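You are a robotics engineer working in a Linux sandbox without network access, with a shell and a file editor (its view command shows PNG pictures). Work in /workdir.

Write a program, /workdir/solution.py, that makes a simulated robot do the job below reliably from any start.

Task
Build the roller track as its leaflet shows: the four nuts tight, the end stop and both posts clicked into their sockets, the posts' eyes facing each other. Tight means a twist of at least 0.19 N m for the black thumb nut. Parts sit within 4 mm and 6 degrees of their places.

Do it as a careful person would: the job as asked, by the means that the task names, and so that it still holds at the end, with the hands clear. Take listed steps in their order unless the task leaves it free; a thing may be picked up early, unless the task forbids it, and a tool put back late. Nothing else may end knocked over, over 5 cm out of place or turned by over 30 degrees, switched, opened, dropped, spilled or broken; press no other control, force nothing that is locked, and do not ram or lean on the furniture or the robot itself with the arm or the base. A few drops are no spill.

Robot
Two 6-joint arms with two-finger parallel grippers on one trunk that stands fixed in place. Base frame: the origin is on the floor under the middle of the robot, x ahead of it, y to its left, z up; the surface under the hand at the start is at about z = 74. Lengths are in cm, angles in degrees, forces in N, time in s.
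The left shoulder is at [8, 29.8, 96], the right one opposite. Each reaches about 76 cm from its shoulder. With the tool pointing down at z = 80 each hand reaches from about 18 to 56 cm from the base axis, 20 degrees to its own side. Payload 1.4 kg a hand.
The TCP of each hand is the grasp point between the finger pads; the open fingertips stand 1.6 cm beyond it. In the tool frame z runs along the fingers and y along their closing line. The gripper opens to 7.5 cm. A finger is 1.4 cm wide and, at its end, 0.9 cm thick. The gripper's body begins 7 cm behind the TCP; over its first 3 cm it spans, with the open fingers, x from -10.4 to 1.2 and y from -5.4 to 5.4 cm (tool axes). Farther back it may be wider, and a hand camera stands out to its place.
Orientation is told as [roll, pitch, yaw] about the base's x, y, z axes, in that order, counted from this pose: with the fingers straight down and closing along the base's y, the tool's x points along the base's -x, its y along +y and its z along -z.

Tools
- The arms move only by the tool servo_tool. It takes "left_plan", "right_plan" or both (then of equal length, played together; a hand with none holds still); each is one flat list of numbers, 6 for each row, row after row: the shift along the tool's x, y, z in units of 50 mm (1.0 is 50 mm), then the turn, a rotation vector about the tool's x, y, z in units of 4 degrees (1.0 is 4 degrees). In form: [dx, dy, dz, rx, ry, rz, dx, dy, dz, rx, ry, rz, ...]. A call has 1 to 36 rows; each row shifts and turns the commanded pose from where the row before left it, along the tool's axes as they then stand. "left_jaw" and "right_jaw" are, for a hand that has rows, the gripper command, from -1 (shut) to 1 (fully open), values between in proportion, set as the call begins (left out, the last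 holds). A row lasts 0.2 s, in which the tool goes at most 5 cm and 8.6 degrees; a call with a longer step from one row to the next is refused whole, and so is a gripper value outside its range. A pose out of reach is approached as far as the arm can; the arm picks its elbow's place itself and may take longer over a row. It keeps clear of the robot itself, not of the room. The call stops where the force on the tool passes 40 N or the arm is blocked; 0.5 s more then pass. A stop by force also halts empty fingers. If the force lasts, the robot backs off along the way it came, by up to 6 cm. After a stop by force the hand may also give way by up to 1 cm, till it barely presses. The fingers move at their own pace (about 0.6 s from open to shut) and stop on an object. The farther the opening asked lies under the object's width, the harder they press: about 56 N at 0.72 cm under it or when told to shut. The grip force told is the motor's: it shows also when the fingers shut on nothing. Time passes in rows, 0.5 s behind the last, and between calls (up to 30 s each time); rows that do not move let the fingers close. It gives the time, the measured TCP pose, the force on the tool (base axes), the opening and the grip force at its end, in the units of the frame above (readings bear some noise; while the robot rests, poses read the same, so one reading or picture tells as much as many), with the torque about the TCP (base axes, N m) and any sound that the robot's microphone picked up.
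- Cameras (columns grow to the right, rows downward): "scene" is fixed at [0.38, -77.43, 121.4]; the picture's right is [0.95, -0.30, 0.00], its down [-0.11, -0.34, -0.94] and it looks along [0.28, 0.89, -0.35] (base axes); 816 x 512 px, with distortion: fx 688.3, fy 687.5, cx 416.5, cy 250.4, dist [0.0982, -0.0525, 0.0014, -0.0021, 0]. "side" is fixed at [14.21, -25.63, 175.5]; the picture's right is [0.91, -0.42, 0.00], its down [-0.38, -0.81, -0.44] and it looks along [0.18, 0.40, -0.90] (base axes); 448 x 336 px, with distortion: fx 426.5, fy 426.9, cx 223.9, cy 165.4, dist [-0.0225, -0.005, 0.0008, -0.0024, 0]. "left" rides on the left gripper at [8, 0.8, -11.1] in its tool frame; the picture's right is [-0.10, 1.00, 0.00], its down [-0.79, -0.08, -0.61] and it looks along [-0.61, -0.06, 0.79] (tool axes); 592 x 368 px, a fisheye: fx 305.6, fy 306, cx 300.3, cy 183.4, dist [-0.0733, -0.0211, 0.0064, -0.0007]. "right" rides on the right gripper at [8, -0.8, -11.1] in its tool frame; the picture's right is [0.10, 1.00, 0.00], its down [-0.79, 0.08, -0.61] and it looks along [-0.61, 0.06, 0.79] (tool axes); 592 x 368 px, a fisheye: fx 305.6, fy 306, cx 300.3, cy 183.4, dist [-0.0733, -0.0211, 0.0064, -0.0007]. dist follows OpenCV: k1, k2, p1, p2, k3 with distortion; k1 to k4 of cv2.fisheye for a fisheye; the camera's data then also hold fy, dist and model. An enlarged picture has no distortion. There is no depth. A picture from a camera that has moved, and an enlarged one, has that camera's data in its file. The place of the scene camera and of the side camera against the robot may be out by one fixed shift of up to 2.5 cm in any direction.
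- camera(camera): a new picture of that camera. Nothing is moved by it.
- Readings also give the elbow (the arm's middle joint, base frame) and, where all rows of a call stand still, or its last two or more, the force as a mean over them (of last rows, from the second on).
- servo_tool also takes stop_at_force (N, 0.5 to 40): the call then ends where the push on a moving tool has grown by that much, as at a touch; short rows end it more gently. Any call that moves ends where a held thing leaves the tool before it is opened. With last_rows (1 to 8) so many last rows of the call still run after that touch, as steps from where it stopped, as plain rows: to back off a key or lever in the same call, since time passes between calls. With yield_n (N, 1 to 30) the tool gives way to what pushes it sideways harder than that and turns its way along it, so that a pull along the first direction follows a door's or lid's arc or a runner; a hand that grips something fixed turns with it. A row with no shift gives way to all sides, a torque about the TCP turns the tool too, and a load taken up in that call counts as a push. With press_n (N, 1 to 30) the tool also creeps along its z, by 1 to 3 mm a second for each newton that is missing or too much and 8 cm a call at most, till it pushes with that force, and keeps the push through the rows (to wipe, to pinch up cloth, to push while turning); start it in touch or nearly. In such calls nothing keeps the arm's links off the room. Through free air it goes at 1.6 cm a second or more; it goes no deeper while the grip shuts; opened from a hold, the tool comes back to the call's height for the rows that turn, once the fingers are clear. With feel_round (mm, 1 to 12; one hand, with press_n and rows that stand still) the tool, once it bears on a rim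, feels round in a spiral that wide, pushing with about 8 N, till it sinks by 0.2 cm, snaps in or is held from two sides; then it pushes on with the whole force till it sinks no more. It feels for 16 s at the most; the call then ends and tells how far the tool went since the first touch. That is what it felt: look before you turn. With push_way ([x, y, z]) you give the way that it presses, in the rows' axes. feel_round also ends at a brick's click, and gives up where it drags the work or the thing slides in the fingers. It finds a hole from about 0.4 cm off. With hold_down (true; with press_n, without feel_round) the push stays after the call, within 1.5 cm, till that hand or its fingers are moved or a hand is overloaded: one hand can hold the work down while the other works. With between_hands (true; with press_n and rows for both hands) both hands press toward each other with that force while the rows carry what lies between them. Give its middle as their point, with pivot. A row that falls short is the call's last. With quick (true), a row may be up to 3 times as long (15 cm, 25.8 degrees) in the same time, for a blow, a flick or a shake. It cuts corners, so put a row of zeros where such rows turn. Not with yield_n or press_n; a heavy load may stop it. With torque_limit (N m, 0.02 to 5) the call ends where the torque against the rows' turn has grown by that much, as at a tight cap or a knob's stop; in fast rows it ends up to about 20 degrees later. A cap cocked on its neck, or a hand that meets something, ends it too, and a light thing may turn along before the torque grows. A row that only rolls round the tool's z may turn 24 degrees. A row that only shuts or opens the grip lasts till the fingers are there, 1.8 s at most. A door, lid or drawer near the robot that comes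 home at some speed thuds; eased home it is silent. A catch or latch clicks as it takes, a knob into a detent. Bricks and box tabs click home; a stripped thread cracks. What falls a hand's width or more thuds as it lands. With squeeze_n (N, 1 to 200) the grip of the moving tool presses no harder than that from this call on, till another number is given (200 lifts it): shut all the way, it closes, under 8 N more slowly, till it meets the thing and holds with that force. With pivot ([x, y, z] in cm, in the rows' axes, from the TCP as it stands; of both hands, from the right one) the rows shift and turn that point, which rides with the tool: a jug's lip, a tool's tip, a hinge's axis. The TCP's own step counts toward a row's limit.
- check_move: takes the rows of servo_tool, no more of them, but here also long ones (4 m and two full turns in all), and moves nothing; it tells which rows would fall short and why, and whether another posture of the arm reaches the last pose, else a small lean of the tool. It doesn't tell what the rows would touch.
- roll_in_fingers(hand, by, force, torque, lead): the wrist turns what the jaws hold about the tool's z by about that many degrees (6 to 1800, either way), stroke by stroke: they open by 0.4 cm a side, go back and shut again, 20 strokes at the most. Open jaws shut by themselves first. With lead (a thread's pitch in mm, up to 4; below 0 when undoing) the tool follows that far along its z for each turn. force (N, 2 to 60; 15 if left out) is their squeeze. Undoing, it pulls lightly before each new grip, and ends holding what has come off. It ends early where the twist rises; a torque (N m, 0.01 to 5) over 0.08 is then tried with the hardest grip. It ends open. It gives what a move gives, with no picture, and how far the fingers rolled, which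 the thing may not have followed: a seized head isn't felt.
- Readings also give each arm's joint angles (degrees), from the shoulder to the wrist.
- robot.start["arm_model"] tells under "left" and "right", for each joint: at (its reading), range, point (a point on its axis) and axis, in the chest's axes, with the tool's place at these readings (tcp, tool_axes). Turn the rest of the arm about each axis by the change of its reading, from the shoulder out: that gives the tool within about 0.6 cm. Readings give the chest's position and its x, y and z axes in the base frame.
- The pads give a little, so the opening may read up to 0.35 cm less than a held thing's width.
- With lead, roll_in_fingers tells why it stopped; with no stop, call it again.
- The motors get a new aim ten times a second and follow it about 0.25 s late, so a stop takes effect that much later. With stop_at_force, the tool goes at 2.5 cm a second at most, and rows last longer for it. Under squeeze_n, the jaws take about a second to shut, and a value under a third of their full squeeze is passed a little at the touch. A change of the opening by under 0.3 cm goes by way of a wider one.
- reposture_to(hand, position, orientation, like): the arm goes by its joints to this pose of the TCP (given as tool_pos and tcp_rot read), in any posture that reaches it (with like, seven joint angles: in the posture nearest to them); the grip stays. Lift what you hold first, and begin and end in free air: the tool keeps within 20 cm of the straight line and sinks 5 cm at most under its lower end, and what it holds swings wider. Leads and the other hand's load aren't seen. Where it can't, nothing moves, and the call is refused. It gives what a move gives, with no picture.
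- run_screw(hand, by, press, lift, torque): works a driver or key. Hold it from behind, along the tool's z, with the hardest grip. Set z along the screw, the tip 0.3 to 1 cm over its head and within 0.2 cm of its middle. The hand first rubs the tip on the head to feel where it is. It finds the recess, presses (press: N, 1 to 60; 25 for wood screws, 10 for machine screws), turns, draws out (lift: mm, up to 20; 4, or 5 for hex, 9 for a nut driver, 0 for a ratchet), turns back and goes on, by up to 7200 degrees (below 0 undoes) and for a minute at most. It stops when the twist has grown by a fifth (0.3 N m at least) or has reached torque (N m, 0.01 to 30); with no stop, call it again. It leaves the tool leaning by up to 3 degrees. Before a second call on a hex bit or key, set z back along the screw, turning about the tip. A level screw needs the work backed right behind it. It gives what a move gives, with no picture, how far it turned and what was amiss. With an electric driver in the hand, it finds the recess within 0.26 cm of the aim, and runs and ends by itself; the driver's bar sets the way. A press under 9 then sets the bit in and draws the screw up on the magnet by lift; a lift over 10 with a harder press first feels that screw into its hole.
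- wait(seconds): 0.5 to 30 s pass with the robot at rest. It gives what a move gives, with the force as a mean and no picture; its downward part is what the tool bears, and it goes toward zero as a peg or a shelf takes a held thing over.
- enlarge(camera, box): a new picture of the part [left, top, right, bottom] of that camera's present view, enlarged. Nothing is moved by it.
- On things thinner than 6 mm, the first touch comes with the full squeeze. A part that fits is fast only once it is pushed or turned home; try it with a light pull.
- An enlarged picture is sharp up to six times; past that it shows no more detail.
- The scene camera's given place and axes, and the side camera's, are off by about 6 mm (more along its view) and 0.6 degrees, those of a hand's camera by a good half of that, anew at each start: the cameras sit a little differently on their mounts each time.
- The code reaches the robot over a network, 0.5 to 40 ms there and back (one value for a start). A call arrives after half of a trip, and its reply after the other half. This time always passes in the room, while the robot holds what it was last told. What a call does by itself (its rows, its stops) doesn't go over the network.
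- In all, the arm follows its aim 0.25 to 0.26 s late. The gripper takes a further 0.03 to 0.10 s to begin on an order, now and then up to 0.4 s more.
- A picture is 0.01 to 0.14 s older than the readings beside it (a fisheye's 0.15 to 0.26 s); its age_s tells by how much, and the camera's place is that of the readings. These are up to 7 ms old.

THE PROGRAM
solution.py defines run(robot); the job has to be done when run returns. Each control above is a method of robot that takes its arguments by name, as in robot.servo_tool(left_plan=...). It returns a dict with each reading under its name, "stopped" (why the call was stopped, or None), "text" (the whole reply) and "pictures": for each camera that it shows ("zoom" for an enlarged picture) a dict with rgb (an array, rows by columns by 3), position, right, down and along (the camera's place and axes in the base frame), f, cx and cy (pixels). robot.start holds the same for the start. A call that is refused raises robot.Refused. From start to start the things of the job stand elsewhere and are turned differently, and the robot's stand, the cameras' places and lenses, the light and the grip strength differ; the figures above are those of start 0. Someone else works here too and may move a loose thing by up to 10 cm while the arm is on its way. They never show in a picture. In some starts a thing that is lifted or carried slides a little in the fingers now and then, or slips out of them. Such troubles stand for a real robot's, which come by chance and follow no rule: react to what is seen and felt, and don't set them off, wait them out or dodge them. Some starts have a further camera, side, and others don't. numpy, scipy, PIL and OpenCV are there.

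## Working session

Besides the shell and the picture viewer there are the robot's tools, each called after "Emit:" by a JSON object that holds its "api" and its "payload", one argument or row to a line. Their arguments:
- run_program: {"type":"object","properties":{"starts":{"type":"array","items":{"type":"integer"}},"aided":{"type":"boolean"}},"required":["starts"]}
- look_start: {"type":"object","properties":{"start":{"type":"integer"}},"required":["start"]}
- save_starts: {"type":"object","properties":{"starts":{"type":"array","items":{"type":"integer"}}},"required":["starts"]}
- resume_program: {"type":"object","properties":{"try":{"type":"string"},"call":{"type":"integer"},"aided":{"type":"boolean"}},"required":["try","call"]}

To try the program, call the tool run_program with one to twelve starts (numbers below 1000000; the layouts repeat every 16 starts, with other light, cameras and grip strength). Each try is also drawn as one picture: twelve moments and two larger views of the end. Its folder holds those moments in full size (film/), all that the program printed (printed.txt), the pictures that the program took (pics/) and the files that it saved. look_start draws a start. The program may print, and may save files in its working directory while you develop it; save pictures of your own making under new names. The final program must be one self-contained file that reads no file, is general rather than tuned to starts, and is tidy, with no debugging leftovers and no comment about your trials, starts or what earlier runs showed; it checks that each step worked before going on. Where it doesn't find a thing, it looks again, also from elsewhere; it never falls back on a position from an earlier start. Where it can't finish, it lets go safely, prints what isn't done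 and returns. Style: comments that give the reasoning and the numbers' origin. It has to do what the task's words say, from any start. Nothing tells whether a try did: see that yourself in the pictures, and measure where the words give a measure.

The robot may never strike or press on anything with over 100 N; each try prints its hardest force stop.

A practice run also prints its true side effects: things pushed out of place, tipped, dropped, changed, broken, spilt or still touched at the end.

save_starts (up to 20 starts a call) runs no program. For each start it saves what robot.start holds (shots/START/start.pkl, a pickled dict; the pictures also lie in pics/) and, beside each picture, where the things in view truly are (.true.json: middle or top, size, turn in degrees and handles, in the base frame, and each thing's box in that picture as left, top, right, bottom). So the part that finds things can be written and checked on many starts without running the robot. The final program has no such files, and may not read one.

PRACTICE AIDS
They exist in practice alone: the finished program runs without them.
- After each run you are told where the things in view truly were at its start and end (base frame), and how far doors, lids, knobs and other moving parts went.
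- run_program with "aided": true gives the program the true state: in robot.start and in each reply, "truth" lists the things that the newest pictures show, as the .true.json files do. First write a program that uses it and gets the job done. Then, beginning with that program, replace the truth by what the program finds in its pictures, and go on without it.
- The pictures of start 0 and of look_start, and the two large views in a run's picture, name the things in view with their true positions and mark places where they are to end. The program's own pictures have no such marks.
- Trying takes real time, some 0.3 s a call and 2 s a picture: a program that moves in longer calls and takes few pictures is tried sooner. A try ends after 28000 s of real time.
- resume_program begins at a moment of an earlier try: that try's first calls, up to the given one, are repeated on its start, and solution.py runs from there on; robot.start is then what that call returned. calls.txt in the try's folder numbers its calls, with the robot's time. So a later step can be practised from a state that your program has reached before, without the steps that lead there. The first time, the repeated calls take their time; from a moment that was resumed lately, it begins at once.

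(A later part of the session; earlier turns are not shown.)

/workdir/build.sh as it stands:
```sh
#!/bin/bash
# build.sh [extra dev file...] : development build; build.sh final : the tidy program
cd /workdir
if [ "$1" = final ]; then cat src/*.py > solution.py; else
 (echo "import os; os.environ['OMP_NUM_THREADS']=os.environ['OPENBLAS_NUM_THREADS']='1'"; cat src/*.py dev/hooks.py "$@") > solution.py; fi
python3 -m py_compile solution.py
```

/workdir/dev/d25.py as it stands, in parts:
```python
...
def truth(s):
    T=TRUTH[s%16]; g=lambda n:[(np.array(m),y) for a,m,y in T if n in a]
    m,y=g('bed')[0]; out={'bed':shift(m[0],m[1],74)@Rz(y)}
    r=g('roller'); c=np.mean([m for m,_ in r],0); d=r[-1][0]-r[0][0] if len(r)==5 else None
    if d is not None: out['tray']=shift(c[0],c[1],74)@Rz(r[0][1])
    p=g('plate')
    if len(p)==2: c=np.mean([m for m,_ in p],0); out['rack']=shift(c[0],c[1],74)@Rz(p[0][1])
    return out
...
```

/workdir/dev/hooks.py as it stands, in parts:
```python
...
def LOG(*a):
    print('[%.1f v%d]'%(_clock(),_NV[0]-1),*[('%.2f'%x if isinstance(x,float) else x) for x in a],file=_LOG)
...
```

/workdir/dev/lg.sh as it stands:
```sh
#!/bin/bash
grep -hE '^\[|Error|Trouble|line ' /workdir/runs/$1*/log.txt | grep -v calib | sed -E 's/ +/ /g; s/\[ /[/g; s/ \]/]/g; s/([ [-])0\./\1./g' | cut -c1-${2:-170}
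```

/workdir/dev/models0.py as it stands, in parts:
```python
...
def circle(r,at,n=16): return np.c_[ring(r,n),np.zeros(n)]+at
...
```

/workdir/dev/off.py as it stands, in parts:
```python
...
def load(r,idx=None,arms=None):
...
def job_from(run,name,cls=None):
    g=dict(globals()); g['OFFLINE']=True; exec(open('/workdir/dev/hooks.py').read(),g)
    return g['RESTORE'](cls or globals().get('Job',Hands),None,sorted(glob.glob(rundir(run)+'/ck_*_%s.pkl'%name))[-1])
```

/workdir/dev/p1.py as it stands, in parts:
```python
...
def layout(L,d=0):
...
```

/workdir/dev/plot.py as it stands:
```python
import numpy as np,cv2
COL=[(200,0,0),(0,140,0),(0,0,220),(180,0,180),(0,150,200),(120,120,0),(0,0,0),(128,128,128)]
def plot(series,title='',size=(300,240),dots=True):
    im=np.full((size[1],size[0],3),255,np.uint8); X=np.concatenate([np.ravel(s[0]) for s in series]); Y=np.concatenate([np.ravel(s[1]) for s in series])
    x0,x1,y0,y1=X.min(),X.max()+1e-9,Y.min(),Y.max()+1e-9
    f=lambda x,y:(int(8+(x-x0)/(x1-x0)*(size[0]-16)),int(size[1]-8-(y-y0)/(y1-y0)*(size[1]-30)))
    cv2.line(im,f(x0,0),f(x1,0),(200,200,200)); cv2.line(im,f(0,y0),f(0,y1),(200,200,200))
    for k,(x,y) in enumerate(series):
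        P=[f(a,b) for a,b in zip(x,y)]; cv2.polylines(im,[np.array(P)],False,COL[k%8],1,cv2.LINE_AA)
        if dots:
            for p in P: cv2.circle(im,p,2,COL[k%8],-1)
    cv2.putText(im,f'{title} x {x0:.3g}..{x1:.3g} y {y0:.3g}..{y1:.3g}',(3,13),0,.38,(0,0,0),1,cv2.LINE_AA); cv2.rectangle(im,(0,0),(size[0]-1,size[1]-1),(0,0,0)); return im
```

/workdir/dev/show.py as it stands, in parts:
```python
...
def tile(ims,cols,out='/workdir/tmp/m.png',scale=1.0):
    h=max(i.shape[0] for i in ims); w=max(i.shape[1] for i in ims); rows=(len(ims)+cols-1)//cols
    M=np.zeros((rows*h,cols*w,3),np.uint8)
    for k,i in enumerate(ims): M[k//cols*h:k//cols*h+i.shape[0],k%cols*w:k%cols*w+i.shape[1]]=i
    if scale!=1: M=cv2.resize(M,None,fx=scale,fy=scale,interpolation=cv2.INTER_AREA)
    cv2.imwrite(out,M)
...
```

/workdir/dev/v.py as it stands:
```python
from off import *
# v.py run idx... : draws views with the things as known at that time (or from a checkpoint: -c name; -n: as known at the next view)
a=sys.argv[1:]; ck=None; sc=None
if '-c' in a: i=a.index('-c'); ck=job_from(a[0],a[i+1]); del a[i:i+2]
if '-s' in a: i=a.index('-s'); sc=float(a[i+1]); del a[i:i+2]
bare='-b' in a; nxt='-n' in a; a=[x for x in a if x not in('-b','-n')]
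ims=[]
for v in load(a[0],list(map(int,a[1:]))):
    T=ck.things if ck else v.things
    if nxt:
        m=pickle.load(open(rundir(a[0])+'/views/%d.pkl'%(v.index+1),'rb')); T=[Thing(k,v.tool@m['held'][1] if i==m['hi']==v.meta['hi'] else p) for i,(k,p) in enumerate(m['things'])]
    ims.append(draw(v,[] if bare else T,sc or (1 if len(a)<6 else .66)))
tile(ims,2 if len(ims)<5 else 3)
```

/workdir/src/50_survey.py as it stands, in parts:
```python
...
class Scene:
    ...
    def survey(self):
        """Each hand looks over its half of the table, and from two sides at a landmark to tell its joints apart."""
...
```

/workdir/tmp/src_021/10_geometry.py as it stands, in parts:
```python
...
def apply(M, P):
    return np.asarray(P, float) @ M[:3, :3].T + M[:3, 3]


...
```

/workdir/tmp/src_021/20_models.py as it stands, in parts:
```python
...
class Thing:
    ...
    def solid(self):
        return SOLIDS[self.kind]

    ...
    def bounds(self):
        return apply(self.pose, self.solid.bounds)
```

```bash
cd /workdir; for s in 33 35 37; do echo == $s; dev/lg.sh 024_start$s 150 | grep -E "PLAN|landed|FEEL|felt|peck|press|lowered|deeper|placed|TROUBLE|FAILED|Trouble" | sed 's/stopped in row 2 (left hand)://; s/clock: [0-9.]*//'; done | cut -c1-140
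```

```text
== 33
[.0 v-1] PLAN stop right 1.13 [47.95 -18.67 77.4] [. . 7.] tilt 42 0 0 [49. 10.]
[32.3 v3] PLAN stop left .06 [49.52 10.22 77.52] [. . 7.] tilt 0 0 0 
[82.7 v12] landed [-. .12 1.08 .03 .11 1.07] [-2.7 .2 .]
[100.2 v12] FEEL  [.1 -.28 .64 .16 -.31 .48] [.9 .7 9.5] 
[100.2 v14] felt [-.03 -.32 .76 -.02 -.33 .59] [.9 .7 9.5]
[103.0 v14] press 4 [-.17 -.31 .62 -.18 -.31 .57] [1.3 .6 18.1] 
[105.1 v14] press 8 [-.21 -.34 .55 -.22 -.34 .5] [.2 .1 23.4] 
[107.2 v14] press 12 [-.27 -.55 .39 -.28 -.54 .31] [2.6 -1.2 27.9] 
[109.4 v14] press 12 [-.31 -.6 .37 -.32 -.59 .26] [2.2 -.1 29.7] 
[111.6 v14] press 16 [-.35 -.78 .09 -.36 -.78 -.02] [2.3 -.2 31.5] 
[113.7 v14] press 16 [-.36 -.83 .02 -.37 -.83 -.11] [1.6 -.8 32.7] 
[114.8 v14] press 20 [-.24 -.44 .58 -.25 -.43 .52] [.3 -1. 13.5] 
[116.2 v16] pressed [-.02 -.43 .74 .03 -.45 .65] [2.7 -.5 17.4] 
[128.2 v18] landed [-. .06 1.04 .01 .05 1.05] [-1.8 1. -1.3]
[130.5 v18] FEEL  [-.01 .06 -.16 . .05 -.11] [-2.3 -.1 1.1] snap
[130.5 v20] felt [-. .02 -.09 -.02 .03 -.05] [-2.3 -.1 1.1]
[134.8 v21] placed stop [-.01 .06 -.08 .5 .14 .01] .79 201 .12
[134.8 v21] PLAN plate left .51 [57.18 20.98 77.1] [. . 3.9] tilt 0 -5 0 
[163.7 v28] landed [-.02 -.01 4.06 -.02 .04 3.95] [-3. 1.6 -.8]
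[163.7 v30] peck 0 0 [. .01 4.05 -. .05 3.98] [-3. 1.6 -.8] 
[167.9 v32] lowered [-.01 -.04 .02 -.01 -.02 -.04] [.4 1.5 3.8] None
[172.6 v33] placed plate [.02 .01 -.04 .26 -.12 .06] .80 251 .06
[172.6 v33] FAILED rail 0 Traceback (most recent call last):
 raise Trouble("no grasp brings a %s to its seat" % kind)
<run_path>.Trouble: no grasp brings a rail to its seat
[172.6 v33] PLAN reflector left 2.70 [69.14 32.74 78.24] [. .2 7.9] tilt 42 0 -15 [47. 10.]
[205.3 v37] PLAN reflector left .01 [46.7 10.02 78.27] [. .2 7.9] tilt 0 0 0 
[242.2 v44] landed [-.01 -.02 .91 -.01 -.02 .9] [.2 .2 .]
[244.3 v44] FEEL  [-.05 -.12 -.02 -.05 -.12 .01] [3.3 -.9 5.4] snap
[244.3 v46] felt [.05 .01 .05 .05 .01 .05] [3.3 -.9 5.4]
[248.7 v47] placed reflector [-.11 .01 .37 .22 -.9 -.12] .82 210 .46
[253.4 v48] placed reflector [.01 -. .15 -.06 .05 .11] .81 191 .15
== 35
[.0 v-1] PLAN stop left .00 [31.39 -7.29 77.4] [. . 7.] tilt 0 0 0 
[53.8 v8] landed [1.2 -.52 1.08 1.43 -.65 1.22] [1.9 6.8 1.4]
[73.5 v8] FEEL  [1.25 -.7 -.06 1.49 -.82 .06] [.7 2.1 7.4] 
[73.5 v10] felt [1.52 .02 -.31 1.67 -.07 .03] [.7 2.1 7.4]
[76.0 v10] press 4 [1.33 .02 -.23 1.37 .01 -.11] [-.5 6.5 4.8] 
[78.1 v10] press 8 [1.34 .08 -.29 1.41 .04 -.16] [-.7 5.3 11.] 
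[80.2 v10] press 12 [1.29 .13 -.35 1.37 .09 -.22] [2.3 5.9 17.9] 
[82.4 v10] press 16 [1.18 .28 -.47 1.26 .23 -.33] [.8 4.9 18.8] 
[84.5 v10] press 20 [1.17 .35 -.57 1.27 .29 -.42] [-.4 6.6 24.7] 
[85.8 v12] pressed [1.37 .08 -.29 1.5 .01 -.1] [-.2 7.2 10.6] 
[101.7 v14] landed [-1.93 .47 1.18 -2.32 .64 .92] [-.8 -4.7 .7]
[120.8 v14] FEEL  [-1.97 .34 -.89 -2.39 .52 -1.08] [-2.8 -2. 7.3] 
[120.8 v16] felt [-2.94 .75 -.7 -3.39 .94 -.86] [-2.8 -2. 7.3]
[124.1 v16] press 4 [-2.68 .74 -.69 -2.79 .79 -.81] [.3 -3.8 -.6] 
[126.2 v16] press 8 [-2.68 .65 -.78 -2.79 .7 -.92] [. -7.7 1.9] 
[128.4 v16] press 12 [-2.69 .64 -.82 -2.82 .7 -.98] [-1.4 -9.1 6.5] 
[130.5 v16] press 16 [-2.71 .63 -.85 -2.83 .68 -1.01] [.6 -6.4 11.] 
[132.6 v16] press 20 [-2.74 .69 -.91 -2.85 .75 -1.06] [. -5.9 14.7] 
[133.9 v18] pressed [-2.98 .89 -.91 -3.04 .91 -.76] [-1.4 -9. 11.8] 
[150.2 v20] landed [.89 -.89 1. .88 -.9 .83] [1.7 1.2 -1.2]
[168.1 v20] FEEL  [.79 -.78 -.19 .81 -.79 -.25] [-2.6 2.1 8.7] 
[168.1 v22] felt [.86 -.76 .01 .87 -.77 -.02] [-2.6 2.1 8.7]
[170.7 v22] press 4 [.58 -.62 -.03 .58 -.62 -.06] [-2.1 .5 7.8] 
[172.8 v22] press 8 [.56 -.58 -.08 .57 -.58 -.11] [-2.3 -.2 11.4] 
[174.9 v22] press 12 [.49 -.51 -.15 .5 -.52 -.2] [-1.1 -.3 16.7] 
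[177.1 v22] press 16 [.44 -.49 -.2 .46 -.5 -.24] [-1.5 -.6 22.5] 
[179.2 v22] press 20 [.31 -.28 -.37 .33 -.29 -.38] [-1.8 -.4 26.4] 
[181.3 v22] press 20 [.31 -.3 -.34 .33 -.31 -.36] [-.4 -1.3 25.6] 
[182.6 v24] pressed [.64 -.65 -.56 .57 -.61 -.51] [-.7 -.8 11.7] 
[185.6 v24] TROUBLE the stop does not go in 
[200.2 v25] PLAN stop left .00 [40.3 13.26 77.68] [. . 7.] tilt 0 0 0 
[242.8 v34] landed [.08 .16 .83 .04 .18 .84] [-1.8 -.4 .1]
[260.1 v34] FEEL  [-.03 .25 .47 -.03 .24 .62] [1.6 1.2 10.8] 
[260.1 v36] felt [.05 .37 .51 .03 .38 .7] [1.6 1.2 10.8]
[262.7 v36] press 4 [.06 .37 .56 .01 .4 .63] [1.2 .3 14.1] 
[264.9 v36] press 8 [.08 .37 .49 .03 .4 .56] [-.1 -.8 19.6] 
[267.0 v36] press 12 [.07 .39 .42 .03 .41 .49] [-.5 .2 24.7] 
[269.1 v36] press 16 [-.07 .58 .26 -.11 .6 .35] [.4 .6 30.5] 
[271.2 v36] press 16 [-.09 .62 .2 -.13 .64 .29] [.5 -.3 29.6] 
[273.4 v36] press 20 [-.19 .78 -.05 -.23 .8 .05] [.4 -.5 32.8] 
[275.5 v36] press 20 [-.2 .8 -.1 -.24 .82 .01] [-.3 -.4 33.7] 
[276.8 v38] pressed [.02 .37 .59 .01 .38 .68] [.7 -.4 20.8] 
[292.8 v40] landed [.13 -.27 .98 .12 -.27 .93] [-1.8 -1.1 .3]
[295.4 v40] FEEL  [.01 -.07 -.18 .01 -.07 -.18] [. .5 5.2] snap
[295.4 v42] felt [.05 -.02 -.12 .04 -.02 -.12] [. .5 5.2]
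[299.9 v43] placed stop [.04 -.12 -.2 -.64 -.39 .18] .81 198 .27
[299.9 v43] PLAN plate left .00 [50.33 37.72 77.1] [. . 3.9] tilt 0 0 0 
[329.4 v50] landed [.1 -.07 4.26 .1 -.01 3.94] [-1.3 -1.1 -1.]
[329.4 v52] peck 0 0 [.07 -.07 4.33 .06 .02 3.94] [-1.3 -1.1 -1.] 
[332.2 v52] deeper [.5 .9] [-1.3 -1.5 -.4]
[334.9 v54] lowered [.1 -.02 -.04 .1 . -.03] [.1 -.2 .2] None
[339.4 v55] placed plate [.1 .03 -.03 .05 -.14 -.05] .89 207 .12
[339.4 v55] PLAN rail left 1.08 [54.51 7.21 74.58] [.33 -. 1.89] tilt 12 4 0 
[379.5 v62] landed [-.03 .1 2.16 -.03 .11 2.18] [-1.8 .5 -.1]
[399.6 v62] FEEL  [-.04 -.1 -. -.04 -.11 -.08] [.1 2. 7.9] 
[399.6 v64] felt [.07 -.01 .04 .07 -.02 .03] [.1 2. 7.9]
[402.3 v66] lowered [.02 -.02 .06 .02 -.03 .06] [.8 2.4 9.] None
[406.9 v67] placed rail [-. .01 .02 .08 .34 .03] .82 215 .09
[406.9 v67] PLAN nut left 1.44 [58.41 21.71 74.7] [-.22 -.38 2.05] tilt 16 0 0 
[466.6 v74] landed [-.08 .1 1.05 -.08 .09 1.08] [-.2 -1. .6]
[484.0 v74] FEEL  [.2 -.05 .25 .11 .08 .64] [-3.7 -5.5 11.1] 
[484.0 v76] felt [-.01 .01 .58 -.1 .1 .69] [-3.7 -5.5 11.1]
[491.2 v77] placed nut [-. -.01 .2 .82 -.45 .03] .77 141 .23
[491.2 v78] placed nut [-. -.05 .57 .3 -.06 .04] .73 139 .58
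[497.1 v79] placed nut [-.01 -.06 .56 -.14 -.38 -.17] .82 128 .57
[501.1 v80] placed nut [-.03 -.05 .58 .33 -.56 -.07] .79 132 .60
[501.1 v80] TROUBLE the nut is not in its seat 
[668.1 v100] FAILED nut 0 Traceback (most recent call last):
 raise Trouble("not found: " + kind)
<run_path>.Trouble: not found: nut
== 37
[.0 v-1] PLAN stop left .05 [47.31 15.05 77.42] [. . 7.] tilt 0 0 0 
[44.3 v8] landed [-.01 -.05 .88 -.05 -.03 .91] [-1.3 .9 -.5]
[46.6 v8] FEEL  [. .02 -.07 -.03 .04 -.09] [-2.9 .8 .8] snap
[46.6 v10] felt [-. .04 -.05 -.02 .05 -.1] [-2.9 .8 .8]
[50.7 v11] placed stop [.02 -.04 -.1 -.37 -.17 -.19] .82 205 .13
[50.7 v11] PLAN plate left .51 [56.96 24.6 77.1] [. . 3.9] tilt 0 -5 0 
[85.0 v18] landed [-. -.04 4.19 -.01 .01 4.18] [-2.6 -.1 -1.3]
[85.0 v20] peck 0 0 [-.03 -.03 4.22 -.03 .03 4.23] [-2.6 -.1 -1.3] 
[89.3 v22] lowered [-.08 -.05 .06 -.08 -.03 .1] [-.6 -.8 .] None
[93.8 v23] placed plate [-.06 .02 .01 .04 -.08 -.02] .94 295 .07
[93.8 v23] PLAN rail left 2.74 [59.79 .01 74.57] [3.89 -. 1.86] tilt 34 4 0 
[124.5 v30] landed [.05 -.03 2.23 .05 -.01 2.27] [1.2 1.3 -.6]
[143.3 v30] FEEL  [.24 .15 .09 .24 .14 -.13] [-.4 6.5 10.4] 
[143.3 v32] felt [.09 .02 .09 .09 .01 -.02] [-.4 6.5 10.4]
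[146.1 v34] lowered [.1 .04 .08 .1 -.02 .02] [-2.1 5.3 10.4] None
[152.1 v35] placed rail [.04 -.05 .05 -.19 .09 -.08] .91 181 .08
[152.1 v35] PLAN nut left 1.05 [34.28 12.82 74.7] [. . 1.95] tilt 0 0 0 
[179.5 v42] landed [.02 .14 1.09 .02 .14 1.09] [-3.1 .9 -.4]
[197.2 v42] FEEL  [-.1 -.01 .35 -.01 .05 .3] [3.1 .1 12.5] 
[197.2 v44] felt [-.01 -.08 .51 .09 -.01 .5] [3.1 .1 12.5]
[202.9 v45] placed nut [-.08 -. .13 -.12 .19 -.06] .83 152 .16
[202.9 v46] placed nut [-.09 -.04 .62 -. .01 .01] .83 154 .63
[205.7 v47] placed nut [-.07 -.03 .55 -.11 -.09 -.05] .78 128 .56
[209.8 v48] placed nut [-.06 .07 .34 -.28 .17 .] .73 125 .36
[209.8 v48] PLAN nut left .15 [31.94 4.56 74.7] [. . 1.95] tilt 0 0 0 
[236.0 v55] landed [.02 -.07 1.1 .03 -.07 1.11] [-2.2 -.7 -.2]
[253.5 v55] FEEL  [.09 -.07 .31 .06 -.03 .29] [1.8 .2 9.3] 
[253.5 v57] felt [.07 -.07 .51 .03 -.03 .5] [1.8 .2 9.3]
[259.4 v58] placed nut [-.04 -.03 .07 .56 .04 -.01] .66 151 .10
[259.4 v59] placed nut [.01 -.05 .56 .68 -.29 .03] .65 153 .58
[264.6 v60] placed nut [.06 -.11 .61 .3 -.45 .08] .78 131 .64
[268.6 v61] placed nut [.06 -.06 .52 .26 -.31 -.02] .81 130 .54
[268.6 v61] TROUBLE the nut is not in its seat 
[439.7 v80] FAILED nut 2 Traceback (most recent call last):
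 raise Trouble("not found: " + kind)
<run_path>.Trouble: not found: nut
[439.7 v80] FAILED reflector 0 Traceback (most recent call last):
 raise Trouble("no grasp brings a %s to its seat" % kind)
<run_path>.Trouble: no grasp brings a reflector to its seat
```

```bash
cd /workdir && for s in 32 34 36; do echo == $s; dev/lg.sh 024_start$s 150 | grep -E "PLAN|peck|press|lowered|deeper|TROUBLE|FAILED|Trouble" ; done | cut -c1-120
```

```text
== 32
[.0 v-1] PLAN stop right 2.01 [46.39 -8.13 77.42] [. . 7.] tilt 16 0 15 
[46.0 v10] peck 0 0 [-.05 -.02 .36 -.02 -.03 .33] [-1.7 -4.1 -.9] 
[48.5 v10] press 4 [-.04 -.2 -.16 -.03 -.21 -.13] [3.2 3. 4.3] snap
[49.8 v12] pressed [-.01 -.04 -.08 -.01 -.04 -.07] [-.5 -5.9 -1.1] snap
[54.3 v13] PLAN plate left .00 [50.7 30.35 77.1] [. . 3.9] tilt 0 0 0 
[96.4 v22] peck 0 0 [. -.03 4.23 . .01 4.19] [-1.5 .4 -1.2] 
[100.5 v24] lowered [.09 .03 .19 .09 .03 .12] [-1.2 -.3 -1.2] None
[105.0 v25] PLAN rail right 2.30 [50.1 -4.97 74.55] [-10.39 . 1.86] tilt 34 0 0 [45. 28.]
[144.2 v29] PLAN rail left .38 [45.12 28.09 75.07] [3. . 1.8] tilt 0 0 0 
[190.3 v38] peck 0 0 [. -.05 1.65 -. . 1.53] [-1.9 1.5 -1.2] 
[193.8 v40] lowered [. -.07 .04 . -.05 .06] [.4 .3 4.4] None
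[198.5 v41] PLAN nut left 1.60 [39.82 8.76 74.7] [-.34 -.28 2.05] tilt 16 0 0 
[238.6 v50] peck 0 0 [.04 -.02 .5 .05 -.02 .58] [-2.3 .8 .2] 
[250.5 v54] TROUBLE the nut is not in its seat 
[270.5 v57] PLAN nut left 1.49 [39.94 -11. 74.7] [-.22 . 2.02] tilt 8 0 0 
[324.9 v66] peck 0 0 [-.52 -.27 2.12 -.77 -.32 2.06] [6.6 -3.6 17.] 
[341.0 v70] peck 0 0 [-.7 -.66 2.13 -.82 -.69 2.1] [6.4 -2.7 16.8] 
[357.2 v74] peck 0 0 [-.77 -1.04 1.98 -.94 -1.06 2.28] [9.7 -3.2 31.3] 
[373.4 v78] peck 1 0 [-.87 -1.65 1.94 -.94 -1.65 2.31] [7.7 -1.6 22.5] 
[387.9 v82] peck 1 180 [-.06 -.02 .85 -.02 -.02 .85] [-.7 -1. 1.5] 
[390.7 v82] deeper [.37 .37] [.7 -1. 6.2]
[401.2 v86] TROUBLE the nut is not in its seat 
[594.3 v108] FAILED nut 0 Traceback (most recent call last):
 raise Trouble("not found: " + kind)
<run_path>.Trouble: not found: nut
[594.3 v108] PLAN nut left 2.81 [42.04 -16.49 74.7] [-.35 .61 2.05] tilt 26 0 0 
[648.1 v117] peck 0 0 [-.02 -.03 .57 -.01 -.03 .66] [-3.7 -2.1 6.4] 
[660.8 v121] TROUBLE the nut is not in its seat 
[845.5 v141] FAILED nut 2 Traceback (most recent call last):
 raise Trouble("not found: " + kind)
<run_path>.Trouble: not found: nut
== 34
[.0 v-1] PLAN stop left 1.30 [48. -4.46 77.43] [. . 7.] tilt 26 0 0 
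[45.8 v10] peck 0 0 [-.02 -.03 .2 .01 -.04 .38] [-1.4 1.2 .6] 
[48.4 v10] press 4 [-. -.02 .14 .02 -.03 .12] [2.7 -.2 -.7] 
[49.7 v10] press 4 [.06 .01 -.12 .07 . -.13] [-.8 1.7 3.7] snap
[51.0 v12] pressed [-. -.02 -.09 .01 -.02 -.08] [-2.9 .5 .3] snap
[55.3 v13] PLAN plate left .00 [46.88 30.97 77.1] [. . 3.9] tilt 0 0 0 
[85.6 v22] peck 0 0 [-.01 -.06 4.18 -.01 .02 4.15] [-1.9 -.1 -1.] 
[89.7 v24] lowered [-.07 .04 .02 -.07 .02 .02] [-.7 .3 -.3] None
[94.1 v25] PLAN rail left 1.38 [53.5 1.95 74.6] [3.22 . 1.87] tilt 8 0 0 
[125.9 v34] peck 0 0 [-. -.03 1.69 -.01 -.01 1.52] [-1.6 . -1.5] 
[129.1 v36] lowered [.1 -.06 .1 .09 -.04 .1] [.8 -1.9 7.2] None
[133.4 v37] PLAN nut left 1.19 [33.26 -7.68 74.7] [. . 1.95] tilt 0 0 0 
[172.2 v46] peck 0 0 [.01 .03 .64 . .02 .58] [-1.5 .4 4.3] 
[184.2 v50] TROUBLE the nut is not in its seat 
[344.0 v68] FAILED nut 0 Traceback (most recent call last):
 raise Trouble("not found: " + kind)
<run_path>.Trouble: not found: nut
[344.0 v68] PLAN nut left 1.54 [50.68 44.75 74.7] [-.66 .24 2.05] tilt 26 0 0 
[387.6 v77] peck 0 0 [.05 .03 .58 .06 .03 .64] [-2.5 -.9 2.1] 
[400.6 v81] TROUBLE the nut is not in its seat 
[574.1 v101] FAILED nut 2 Traceback (most recent call last):
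 raise Trouble("not found: " + kind)
<run_path>.Trouble: not found: nut
[574.1 v101] PLAN reflector left .00 [42.53 14.21 78.21] [. .2 7.9] tilt 0 0 0 
[613.0 v110] peck 0 0 [.03 . .48 .04 -. .52] [-1.5 -.1 -.2] 
[615.7 v110] press 4 [-.02 .11 .21 -.03 .11 .2] [. 1.3 -1.5] 
[617.1 v110] press 4 [.01 .08 .02 -. .09 .01] [2.2 .1 3.4] snap
[618.4 v112] pressed [.01 .02 .02 -. .04 .02] [4.3 .1 -3.3] snap
== 36
[.0 v-1] PLAN stop left 1.23 [52.62 1.96 77.41] [. . 7.] tilt 18 -5 0 
[41.6 v10] peck 0 0 [-.02 -.21 .62 -.03 -.2 .75] [-2.7 1.2 9.6] 
[54.7 v14] peck 0 0 [-.02 .04 .37 -.02 .05 .47] [-1.3 .9 .] 
[57.2 v14] press 4 [.02 .01 .08 .02 .01 .07] [2.2 -1. .1] 
[58.5 v14] press 4 [.01 -.01 -.13 .01 -.01 -.15] [-3.9 1. 4.5] snap
[59.9 v16] pressed [-. .03 -.05 .01 .02 -.09] [-2.7 .4 -4.9] snap
[64.3 v17] PLAN plate left 1.61 [59.29 29.6 77.1] [. . 3.9] tilt 0 -5 0 
[99.1 v26] peck 0 0 [.04 -.04 4.06 .04 . 4.02] [-1.6 .4 -1.1] 
[103.3 v28] lowered [.06 -. -.07 .06 -.02 .] [1.2 .4 5.4] None
[107.8 v29] PLAN rail left 5.55 [63.15 1.18 74.58] [10.57 -. 1.79] tilt 42 8 0 [51. 44.]
[141.0 v33] PLAN rail left .16 [51.75 44.13 74.46] [.17 -. 1.85] tilt 6 0 0 
[168.4 v42] peck 0 0 [-.01 -.02 1.85 -.02 .06 1.81] [-2.8 .9 -.9] 
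[171.7 v44] lowered [-.01 -.06 .08 -.01 -.07 .09] [.6 .3 3.7] None
[176.5 v45] PLAN nut left 1.05 [32. 19.12 74.7] [. . 1.95] tilt 0 0 0 
[204.6 v54] peck 0 0 [-.02 .03 .7 -.01 .04 .74] [.3 .4 1.1] 
[217.0 v58] TROUBLE the nut is not in its seat 
[379.1 v76] FAILED nut 0 Traceback (most recent call last):
 raise Trouble("not found: " + kind)
<run_path>.Trouble: not found: nut
[379.1 v76] PLAN nut left .94 [55.28 8.35 74.7] [-.17 -.14 2.02] tilt 8 0 0 
[431.0 v85] peck 0 0 [.01 .06 .6 .01 .05 .61] [-3.9 -1.5 1.4] 
[444.0 v89] TROUBLE the nut is not in its seat 
[622.6 v110] FAILED nut 2 Traceback (most recent call last):
 raise Trouble("not found: " + kind)
<run_path>.Trouble: not found: nut
```

```bash
cd /workdir && dev/lg.sh 024_start35 170 | head -32; for s in 32 33; do awk '$3==1{print FILENAME,$1,$2,$16,$17,$18}' runs/024_start$s/arm.txt; done; cd dev; python3 v.py 024_start35 2 3 4 5 6 7 -n
```

```text
[.0 v-1] PLAN stop left .00 [31.39 -7.29 77.4] [. . 7.] tilt 0 0 0 
[5.0 v-1] miss [.01 -.16 .27 -.16 .43 .01]
[9.3 v-1] miss [.14 .37 -.73 .46 .09 -.26]
[9.3 v0] locate stop [-.25 -.51 .47 -.59 .66 -.08] .81 296
[11.7 v1] locate stop [-.18 .13 .03 .01 .05 -.21] .79 385
[16.0 v1] down [-.04 -.03 .04 -.01 -.04 .03] [-2.3 2.5 .1]
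[17.9 v1] shut .85 52.90 [-.04 -.05 .06 .06 -.02 .04]
[19.4 v2] grip [.05 -. .01 .34 -.05 .01] [.82 286.] or [.03 -.01 .06 .34 -.05 .04] [.83 285.]
[26.3 v2] miss [.35 -.27 .77 -.3 -.67 -.44]
[26.3 v3] locate bed [. .04 -.01 .18 .04 -.26] .75 595
[26.3 v4] watch [.46 .49 .3 -.55 .56 .76] .72 945
[26.3 v4] grip [.03 .01 .09 .06 .17 .23] [.73 190. .67 133.] or [.03 .01 .09 .06 .15 .22] [.73 191. .67 133.]
[32.6 v5] locate bed [-.03 .19 -.27 .49 .39 .19] .59 526
[32.6 v6] watch [-.21 .18 .08 -.36 -.38 -.3] .72 1029
[32.6 v6] grip [-.08 .01 -.06 .19 .62 .21] [.73 214. .66 147.] or [-.09 .01 -.06 .19 .64 .22] [.73 215. .66 147.]
[32.6 v6] off [-.56 .65 1.97 -.53 .64 2.05] [3.2 -.1 29.1]
[35.1 v6] off [-.26 -1.1 -.07 -.29 -1.09 -.05] [9.2 -1. 24.9]
[36.4 v6] off [.29 -1.13 -.64 .24 -1.11 -.85] [4.1 -.5 5.9]
[37.8 v6] off [.27 -1.14 -.26 .26 -1.14 -.42] [2.5 -.5 -1.4]
[40.6 v6] off [1.46 -1.22 -.08 1.57 -1.27 -.15] [5.7 4.1 -2.7]
[41.9 v6] off [1.34 -1.29 -.02 1.44 -1.34 -.1] [3.5 4.9 -2.9]
[43.3 v6] off [1.29 -1.31 .05 1.36 -1.34 -.08] [4.2 5.5 -1.3]
[44.6 v6] off [1.29 -1.33 -.04 1.36 -1.36 -.13] [-.8 5.7 -.7]
[45.9 v7] locate bed [-.14 -.06 .38 -.12 .09 .01] .69 618
[45.9 v8] watch [.18 -.23 -.07 -.11 .03 .14] .71 1044
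[45.9 v8] grip [.11 -.01 -.08 -.47 .15 -.1] [.35 187. .11 104.] or [.49 -.02 .09 .57 2.81 .54] [.47 204. .12 143.]
[45.9 v8] off [1.33 -.41 -.61 1.43 -.47 -.48] [2.9 6.5 -.4]
[48.5 v8] off [1.29 -.53 -.12 1.37 -.57 -.11] [2.3 5. -.6]
[49.8 v8] off [1.3 -.56 -.04 1.37 -.6 -.03] [-.2 6.9 -3.2]
[51.1 v8] off [1.3 -.55 -.01 1.37 -.59 -.] [-.8 6.3 -1.8]
[53.8 v8] landed [1.2 -.52 1.08 1.43 -.65 1.22] [1.9 6.8 1.4]
[73.5 v8] FEEL clock: 73.5 [1.25 -.7 -.06 1.49 -.82 .06] [.7 2.1 7.4] 
runs/024_start32/arm.txt 324.9 1 6.6 -3.6 17.0
runs/024_start32/arm.txt 341.0 1 6.4 -2.7 16.8
runs/024_start33/arm.txt 114.8 1 0.3 -1.0 13.5
runs/024_start33/arm.txt 130.5 1 -2.3 -0.1 1.1
runs/024_start33/arm.txt 244.3 1 3.3 -0.9 5.4
```

View /workdir/tmp/m.png

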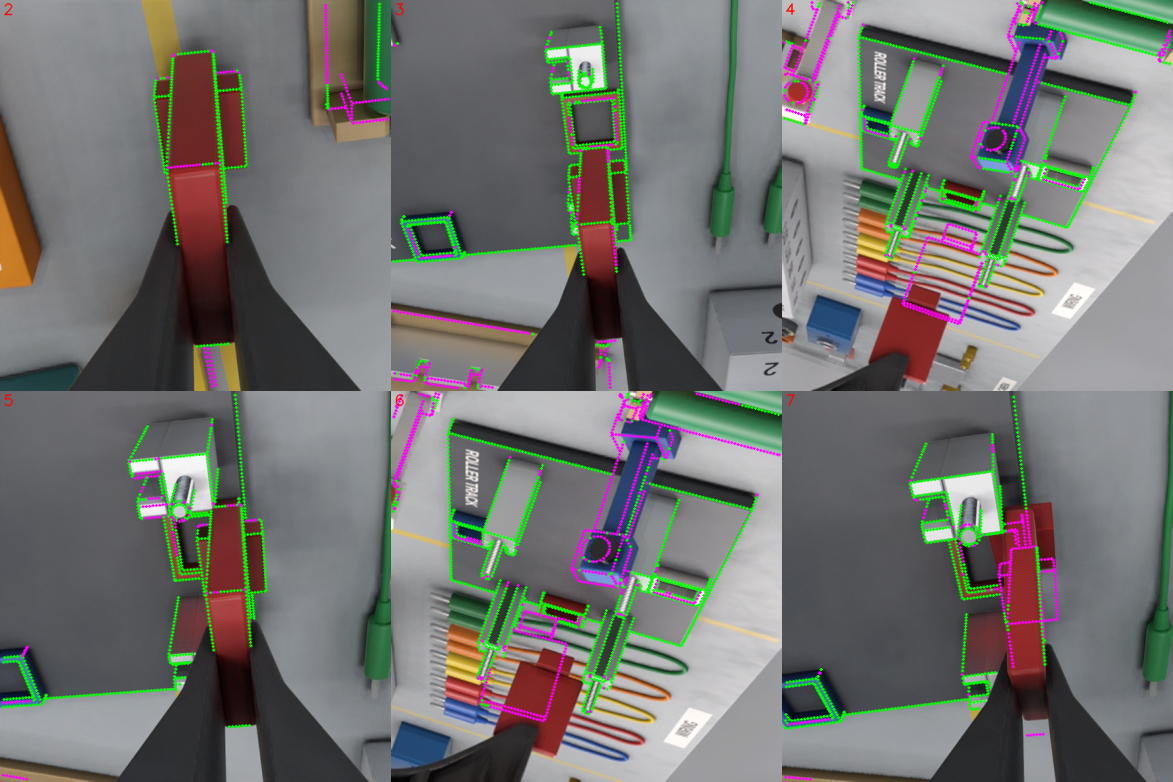

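```bash
cd /workdir && awk '$2==1 && $1>15 && $1<45' runs/024_start35/arm.txt | awk '{printf "%s | aim %s %s %s %s %s %s | d", $1,$4,$5,$6,$7,$8,$9; for(i=4;i<10;i++) printf " %.2f", $i-$(i+6); printf " | F %s %s %s\n",$16,$17,$18}'; cat dev/k3.py | head -40
```

```text
16.0 | aim -53.943 51.479 -22.152 -35.415 -0.612 47.132 | d -0.34 -0.32 0.87 -0.82 0.02 0.04 | F -2.3 2.5 0.1
17.9 | aim -53.943 51.479 -22.152 -35.415 -0.612 47.132 | d -0.36 -0.25 0.78 -0.73 0.09 0.06 | F -0.8 0.1 1.2
19.4 | aim -53.829 49.705 -25.398 -30.387 -0.88 47.281 | d -0.40 -0.84 0.65 -0.28 -0.16 0.25 | F -0.6 0.1 -1.6
26.3 | aim 29.688 19.6 8.992 -33.635 0.272 -30.685 | d 0.38 -0.04 0.83 -0.64 -0.32 -0.86 | F 0.0 0.1 0.2
30.4 | aim 32.153 21.563 6.007 -31.869 -0.868 -33.201 | d -0.00 0.31 -0.40 0.46 0.00 -0.45 | F -1.2 -1.1 -1.0
32.6 | aim 32.164 26.188 15.185 -46.291 -0.868 -33.211 | d 0.10 1.45 0.65 -3.73 -0.41 -0.29 | F 3.2 -0.1 29.1
35.1 | aim 32.4 32.335 11.225 -44.017 -0.448 -32.741 | d 0.21 1.35 0.96 -0.46 1.71 -0.58 | F 9.2 -1.0 24.9
36.4 | aim 32.834 26.948 18.489 -49.251 1.185 -33.161 | d -0.02 0.41 0.46 2.75 3.13 -0.48 | F 4.1 -0.5 5.9
37.8 | aim 32.228 26.287 17.742 -46.824 1.185 -32.741 | d 0.09 -0.04 0.40 4.08 2.51 -0.16 | F 2.5 -0.5 -1.4
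39.1 | aim 32.724 25.841 17.966 -46.824 1.185 -32.741 | d 0.11 0.05 0.09 4.53 2.92 -0.12 | F 6.5 0.3 -0.8
40.6 | aim 29.995 24.614 19.358 -46.41 1.153 -30.234 | d -0.16 -0.30 0.34 5.61 0.71 1.98 | F 5.7 4.1 -2.7
41.9 | aim 29.739 23.885 20.289 -47.66 -0.758 -28.622 | d -0.11 -0.54 0.71 4.83 -1.35 3.17 | F 3.5 4.9 -2.9
43.3 | aim 30.109 23.643 20.665 -47.66 -2.016 -28.622 | d -0.10 0.01 0.11 5.70 -2.23 2.87 | F 4.2 5.5 -1.3
44.6 | aim 29.737 24.571 19.907 -47.66 -2.655 -28.622 | d -0.09 0.18 0.16 5.00 -3.17 2.74 | F -0.8 5.7 -0.7
from off import *
from plot import plot
ims=[]
for r in ('023_start43','023_start36'):
    A=np.loadtxt(rundir(r)+'/arm.txt'); A=A[A[:,1]==1]; Fr=A[-88:-47]
    lag=Fr[:,3:9]-Fr[:,9:15]
    for j in range(3): ims.append(plot([(np.arange(len(lag)),lag[:,j]),(np.arange(len(lag)),Fr[:,3+j]-Fr[:,3+j].mean())],'j%d lag, aim'%j,(400,260)))
    # regress the lag on this and the last aims
    X=np.c_[Fr[1:,3:9],Fr[:-1,3:9]]; X=X-X.mean(0); X=np.c_[X,np.ones(len(X)),np.arange(len(X))]
    for j in range(3):
        c=np.linalg.lstsq(X,lag[1:,j],rcond=None)[0]; print(r,j,c,'resid %.3f of %.3f'%(np.std(lag[1:,j]-X@c),np.std(lag[1:,j])))
tile(ims,3)
```

```bash
cd /workdir && cat > dev/e14.py <<'E'
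def run(robot):
    def go(rows):
        r=robot.servo_tool(left_plan=np.ravel(list(rows)+[np.zeros(6)]*4).tolist()); return np.r_[r['left_tool_pos'],r['left_tcp_rot']]
    go([[-.8,0,0,0,0,0]]*3)
    for name,n,d in (('1 row 3cm',1,.6),('12 rows 3cm',12,.6),('1 row .3cm',1,.06),('12 rows .3cm',12,.06),('3 rows 12cm',3,2.4)):
        P=[]
        for i in range(14):
            go([[0,0,d/n,0,0,0]]*n); P.append(go([[0,0,-d/n,0,0,0]]*n))
        P=np.array(P); D=np.diff(P,axis=0)
        LOG(name,'mean step',D.mean(0).round(3).tolist(),'sd step',D.std(0).round(3).tolist(),'sd pos',P.std(0).round(3).tolist(), 'ac',np.round([np.corrcoef(D[1:,k],D[:-1,k])[0,1] for k in range(3)],2))
E
./build.sh dev/e14.py
```

```text
(no output)
```

Emit:
{"api": "run_program", "payload": {
  "starts": [35]
}}

```text
start 35: the program ran to its end; ended at 349 s after 141 calls; force stops 0; side effects: none; picture: runs/025_start35/film.png
truly, at the start (base frame, cm): track bed middle [34.3, 36.5, 77.9], turned 91.0 degrees; notched side plate middle [50.2, 37.5, 77.1], turned -108.0 degrees; guide rail middle [50.5, -10.6, 74.6], turned -2.0 degrees; notched side plate middle [55.1, 35.9, 77.1], turned -108.0 degrees; guide rail middle [54.7, 6.8, 74.6], turned 120.0 degrees; track roller middle [29.8, 12.2, 76.0], turned -93.0 degrees; track roller middle [29.7, 8.6, 76.0], turned -93.0 degrees; track roller middle [29.5, 5.0, 76.0], turned -93.0 degrees; track roller middle [29.3, 1.4, 76.0], turned -93.0 degrees; track roller middle [29.2, -2.2, 76.0], turned -93.0 degrees; black thumb nut middle [58.4, 21.6, 74.7], turned 124.0 degrees; black thumb nut middle [20.4, 5.2, 74.7], turned -171.0 degrees; black thumb nut middle [22.4, 22.5, 74.7], turned -41.0 degrees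; black thumb nut middle [22.5, -11.8, 74.7], turned -129.0 degrees; light sender middle [32.5, 19.0, 78.2], turned -160.0 degrees; reflector post middle [44.0, 20.0, 78.2], turned -4.0 degrees
truly, at the end (base frame, cm): track bed middle [34.3, 36.5, 77.9], turned 91.0 degrees; notched side plate middle [50.2, 37.5, 77.1], turned -108.0 degrees; guide rail middle [50.5, -10.6, 74.6], turned -2.0 degrees; notched side plate middle [55.1, 35.9, 77.1], turned -108.0 degrees; guide rail middle [54.7, 6.8, 74.6], turned 120.0 degrees; track roller middle [29.8, 12.2, 76.0], turned -93.0 degrees; track roller middle [29.7, 8.6, 76.0], turned -93.0 degrees; track roller middle [29.5, 5.0, 76.0], turned -93.0 degrees; track roller middle [29.3, 1.4, 76.0], turned -93.0 degrees; track roller middle [29.2, -2.2, 76.0], turned -93.0 degrees; black thumb nut middle [58.4, 21.6, 74.7], turned 124.0 degrees; black thumb nut middle [20.4, 5.2, 74.7], turned -171.0 degrees; black thumb nut middle [22.4, 22.5, 74.7], turned -41.0 degrees; black thumb nut middle [22.5, -11.8, 74.7], turned -129.0 degrees; light sender middle [32.5, 19.0, 78.2], turned -160.0 degrees; reflector post middle [44.0, 20.0, 78.2], turned -4.0 degrees
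```

```bash
cd /workdir; cat runs/025_start35/log.txt
```

```text
[0.0 v-1] 1 row 3cm mean step [-0.004, -0.006, -0.006, 0.0, 0.0, 0.023] sd step [0.079, 0.047, 0.179, 0.0, 0.171, 0.07] sd pos [0.1, 0.043, 0.139, 0.0, 0.159, 0.088] ac [ 0.18 -0.08 -0.17]
[0.0 v-1] 12 rows 3cm mean step [0.009, 0.001, 0.017, 0.0, -0.015, 0.015] sd step [0.058, 0.042, 0.103, 0.0, 0.123, 0.077] sd pos [0.037, 0.032, 0.072, 0.0, 0.091, 0.067] ac [-0.65 -0.22 -0.44]
[0.0 v-1] 1 row .3cm mean step [0.008, -0.004, 0.001, 0.0, -0.015, 0.0] sd step [0.062, 0.046, 0.08, 0.0, 0.141, 0.078] sd pos [0.038, 0.041, 0.048, 0.0, 0.085, 0.063] ac [-0.74 -0.34 -0.74]
[0.0 v-1] 12 rows .3cm mean step [-0.011, 0.002, -0.011, 0.0, 0.023, 0.008] sd step [0.08, 0.029, 0.061, 0.0, 0.162, 0.027] sd pos [0.057, 0.017, 0.048, 0.0, 0.128, 0.026] ac [-0.28 -0.66 -0.21]
[0.0 v-1] 3 rows 12cm mean step [0.008, -0.005, 0.014, 0.0, 0.0, 0.0] sd step [0.149, 0.092, 0.25, 0.0, 0.104, 0.104] sd pos [0.088, 0.058, 0.177, 0.0, 0.061, 0.081] ac [-0.73 -0.6  -0.48]
```

```bash
cd /workdir && cat dev/p1.py; cat dev/show.py; ls runs/021_start37/ck* runs/021_start40/ck*; ls shots | tr '\n' ' '; ls shots/5/pics; python3 - <<'E'
import pickle
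T=pickle.load(open('/workdir/tmp/truth.pkl','rb'))
print(T[5][:3])
E
```

```text
from off import *
import off
base=job_from('016_start17','survey')
def layout(L,d=0):
    job=job_from('016_start17','survey'); T=TRUTH[L]; g=lambda k:[(m,y) for n,m,y in T if k in n]
    for a in job.arms: a.correct(np.array([0,0,0,d,0,0,0,0,0.]))
    (m,y),=g('bed'); job.bed=Thing('bed',shift(m[0],m[1],74)@Rz(y)); job.things=[job.bed]
    for k,h,S,dy in (('roller','tray',IN_TRAY,0),('plate','rack',IN_RACK,0)):
        m=np.mean([m for m,y in g(k)],0); H=Thing(h,shift(m[0],m[1],74)@Rz(g(k)[0][1])); job.things+=[H]+[Thing(k,M,H) for M in S]
    for k,n in (('rail','rail'),('nut','nut'),('sender','sender'),('reflector','reflector'),('stop','stop')):
        job.things+=[Thing(k,shift(m[0],m[1],74)@Rz(y+180*(k=='reflector'))) for m,y in g(n)]
    far=max(g('rail'),key=lambda r:r[0][0]); job.leaflet.local=LEAF.get(L,shift(max(t.bounds[:,0].max() for t in job.things)+5,-6,74)); job.things.append(job.leaflet); job.clutter=np.zeros((0,3)); return job
LEAF={}
for f in glob.glob('/workdir/runs/*/ck_*survey.pkl'):
    r=f.split('/')[-2]
    try: j=job_from(r,'survey'); LEAF[int(r.split('start')[1])%16]=j.leaflet.pose
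    except Exception as e: pass
if __name__=='__main__':
 d=float(sys.argv[1])
 for L in map(int,sys.argv[2:]):
  job=layout(L,d); o=''; t0=time.time()
  for kind in PARTS:
    o+='\n   '*(kind in('rail','nut'))+' '+kind[:3]
    for seat in SEATS[kind]:
      for i in range(4):
        ts=sorted([t for t in job.things if t.kind==kind and t.holder is not job.bed],key=lambda t:norm(t.middle-job.arms[0].base))
        if not ts: break
        p=job.plan(ts,seat)
        if kind=='rail' and (not p or p.cost>6.5):
            r=job.raking(ts[0])
            if r:
                t=ts[0]; a,H,way=r; e=-np.sign(H[0,3])*10.8; pv=t.pose@shift(e); sw=np.sign(np.cross((t.pose@H)[:3,3]-pv[:3,3],way)[2])*np.degrees((norm(way)-.6)/20)
                t.local=pv@Rz(sw)@inv(pv)@t.pose; o+=' RAKE%s%.0f/%.0f(%s)'%(a.side[0],norm(way),tilt(H),p and round(p.cost,1)); continue
        if not p: o+=' NONE'; break
        g=p.grasp; H=g.hold; pit=np.degrees(np.arctan2(H[2,0],-H[2,2]))
        o+=' %s%.1f'%(p.arm.side[0],p.cost)+('(o%.0f p%.0f r%d s%d)'%(abs(H[0,3]),pit,g.roll,g.swivel) if p.cost>2 and kind in('rail','plate') or g.swivel else '')
        if p.seat is not None: p.thing.local,p.thing.holder=p.seat,job.bed; break
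        p.thing.local=p.goal; o+='>[%.0f,%.0f]'%tuple(p.goal[:2,3])
  print(L,'%.0fs'%(time.time()-t0),o,flush=True)
import sys,pickle,cv2,numpy as np
def tile(ims,cols,out='/workdir/tmp/m.png',scale=1.0):
    h=max(i.shape[0] for i in ims); w=max(i.shape[1] for i in ims); rows=(len(ims)+cols-1)//cols
    M=np.zeros((rows*h,cols*w,3),np.uint8)
    for k,i in enumerate(ims): M[k//cols*h:k//cols*h+i.shape[0],k%cols*w:k%cols*w+i.shape[1]]=i
    if scale!=1: M=cv2.resize(M,None,fx=scale,fy=scale,interpolation=cv2.INTER_AREA)
    cv2.imwrite(out,M)
def gam(im,g=0.55): return (255*(im/255.)**g).astype(np.uint8)
runs/021_start37/ck_1016.00_nut2.pkl
runs/021_start37/ck_1066.70_trouble.pkl
runs/021_start37/ck_115.20_survey.pkl
runs/021_start37/ck_1183.20_trouble.pkl
runs/021_start37/ck_1301.30_trouble.pkl
runs/021_start37/ck_1412.80_trouble.pkl
runs/021_start37/ck_1530.10_trouble.pkl
runs/021_start37/ck_1636.70_trouble.pkl
runs/021_start37/ck_164.90_plate0.pkl
runs/021_start37/ck_1754.70_trouble.pkl
runs/021_start37/ck_1872.70_trouble.pkl
runs/021_start37/ck_1928.80_sender0.pkl
runs/021_start37/ck_200.50_plate1.pkl
runs/021_start37/ck_233.90_roller0.pkl
runs/021_start37/ck_269.60_roller1.pkl
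runs/021_start37/ck_307.10_roller2.pkl
runs/021_start37/ck_342.60_roller3.pkl
runs/021_start37/ck_385.80_roller4.pkl
runs/021_start37/ck_458.90_rail0.pkl
runs/021_start37/ck_720.80_nut0.pkl
runs/021_start40/ck_111.30_survey.pkl
runs/021_start40/ck_147.10_plate0.pkl
runs/021_start40/ck_180.90_plate1.pkl
runs/021_start40/ck_274.10_rail0.pkl
runs/021_start40/ck_289.90_trouble.pkl
runs/021_start40/ck_361.60_rail1.pkl
runs/021_start40/ck_629.40_nut0.pkl
runs/021_start40/ck_705.00_trouble.pkl
0 1 10 11 12 13 14 15 2 3 4 5 6 7 8 9 000_left.json
000_left.png
000_left.true.json
000_right.json
000_right.png
000_right.true.json
000_scene.json
000_scene.png
000_scene.true.json
000_side.json
000_side.png
000_side.true.json
[('black thumb nut', (31.7, 5.0, 74.7), 135.0), ('black thumb nut', (34.1, 13.2, 74.7), 100.0), ('black thumb nut', (40.3, 12.4, 74.7), 127.0)]
```

```bash
cd /workdir/dev && cat > top.py <<'E'
from off import *
COL=dict(bed=(90,90,90),tray=(60,130,180),rack=(60,130,180),plate=(200,200,200),roller=(0,160,0),rail=(0,200,230),nut=(0,0,0),stop=(0,0,230),sender=(230,80,0),reflector=(255,0,255),leaflet=(255,255,255),stand=(120,120,120))
def top(job,label='',k=4.2,extra=()):
    im=np.full((int(78*k),int(92*k),3),225,np.uint8); px=lambda P:np.round(np.c_[(58-P[:,1])*k,(90-P[:,0])*k]).astype(np.int32)
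    if job.clutter is not None:
        for p in px(job.clutter): cv2.circle(im,tuple(map(int,p)),1,(190,200,170),-1)
    for t in sorted(job.things,key=lambda t:t.bounds[:,2].max()): cv2.fillConvexPoly(im,cv2.convexHull(px(apply(t.pose,t.solid.corners))),COL[t.kind])
    for s,M in extra: cv2.polylines(im,[cv2.convexHull(px(apply(M,s.corners)))],True,(255,0,0))
    for a in job.arms:
        for r in (52,60): cv2.circle(im,tuple(map(int,px(a.base[None])[0])),int(r*k),(150,150,255),1)
    for x in range(20,90,10): cv2.putText(im,str(x),(0,int((90-x)*k)+4),0,.33,(0,0,0))
    cv2.putText(im,label,(22,14),0,.5,(0,0,255),1,cv2.LINE_AA); return im
if __name__=='__main__':
    ims=[]
    for L in range(16):
        fs=[f for f in sorted(glob.glob('/workdir/runs/*/ck_*survey.pkl')) if int(f.split('/')[-2].split('start')[1])%16==L]
        if fs:
            try: j=job_from(fs[-1].split('/')[-2],'survey'); ims.append(top(j,fs[-1].split('/')[-2])); continue
            except Exception as e: print(L,e)
        import p1
        try: ims.append(top(p1.layout(L),'truth %d'%L))
        except Exception as e: print(L,e)
    tile(ims,4)
E
python3 top.py
```

```text
(no output)
```

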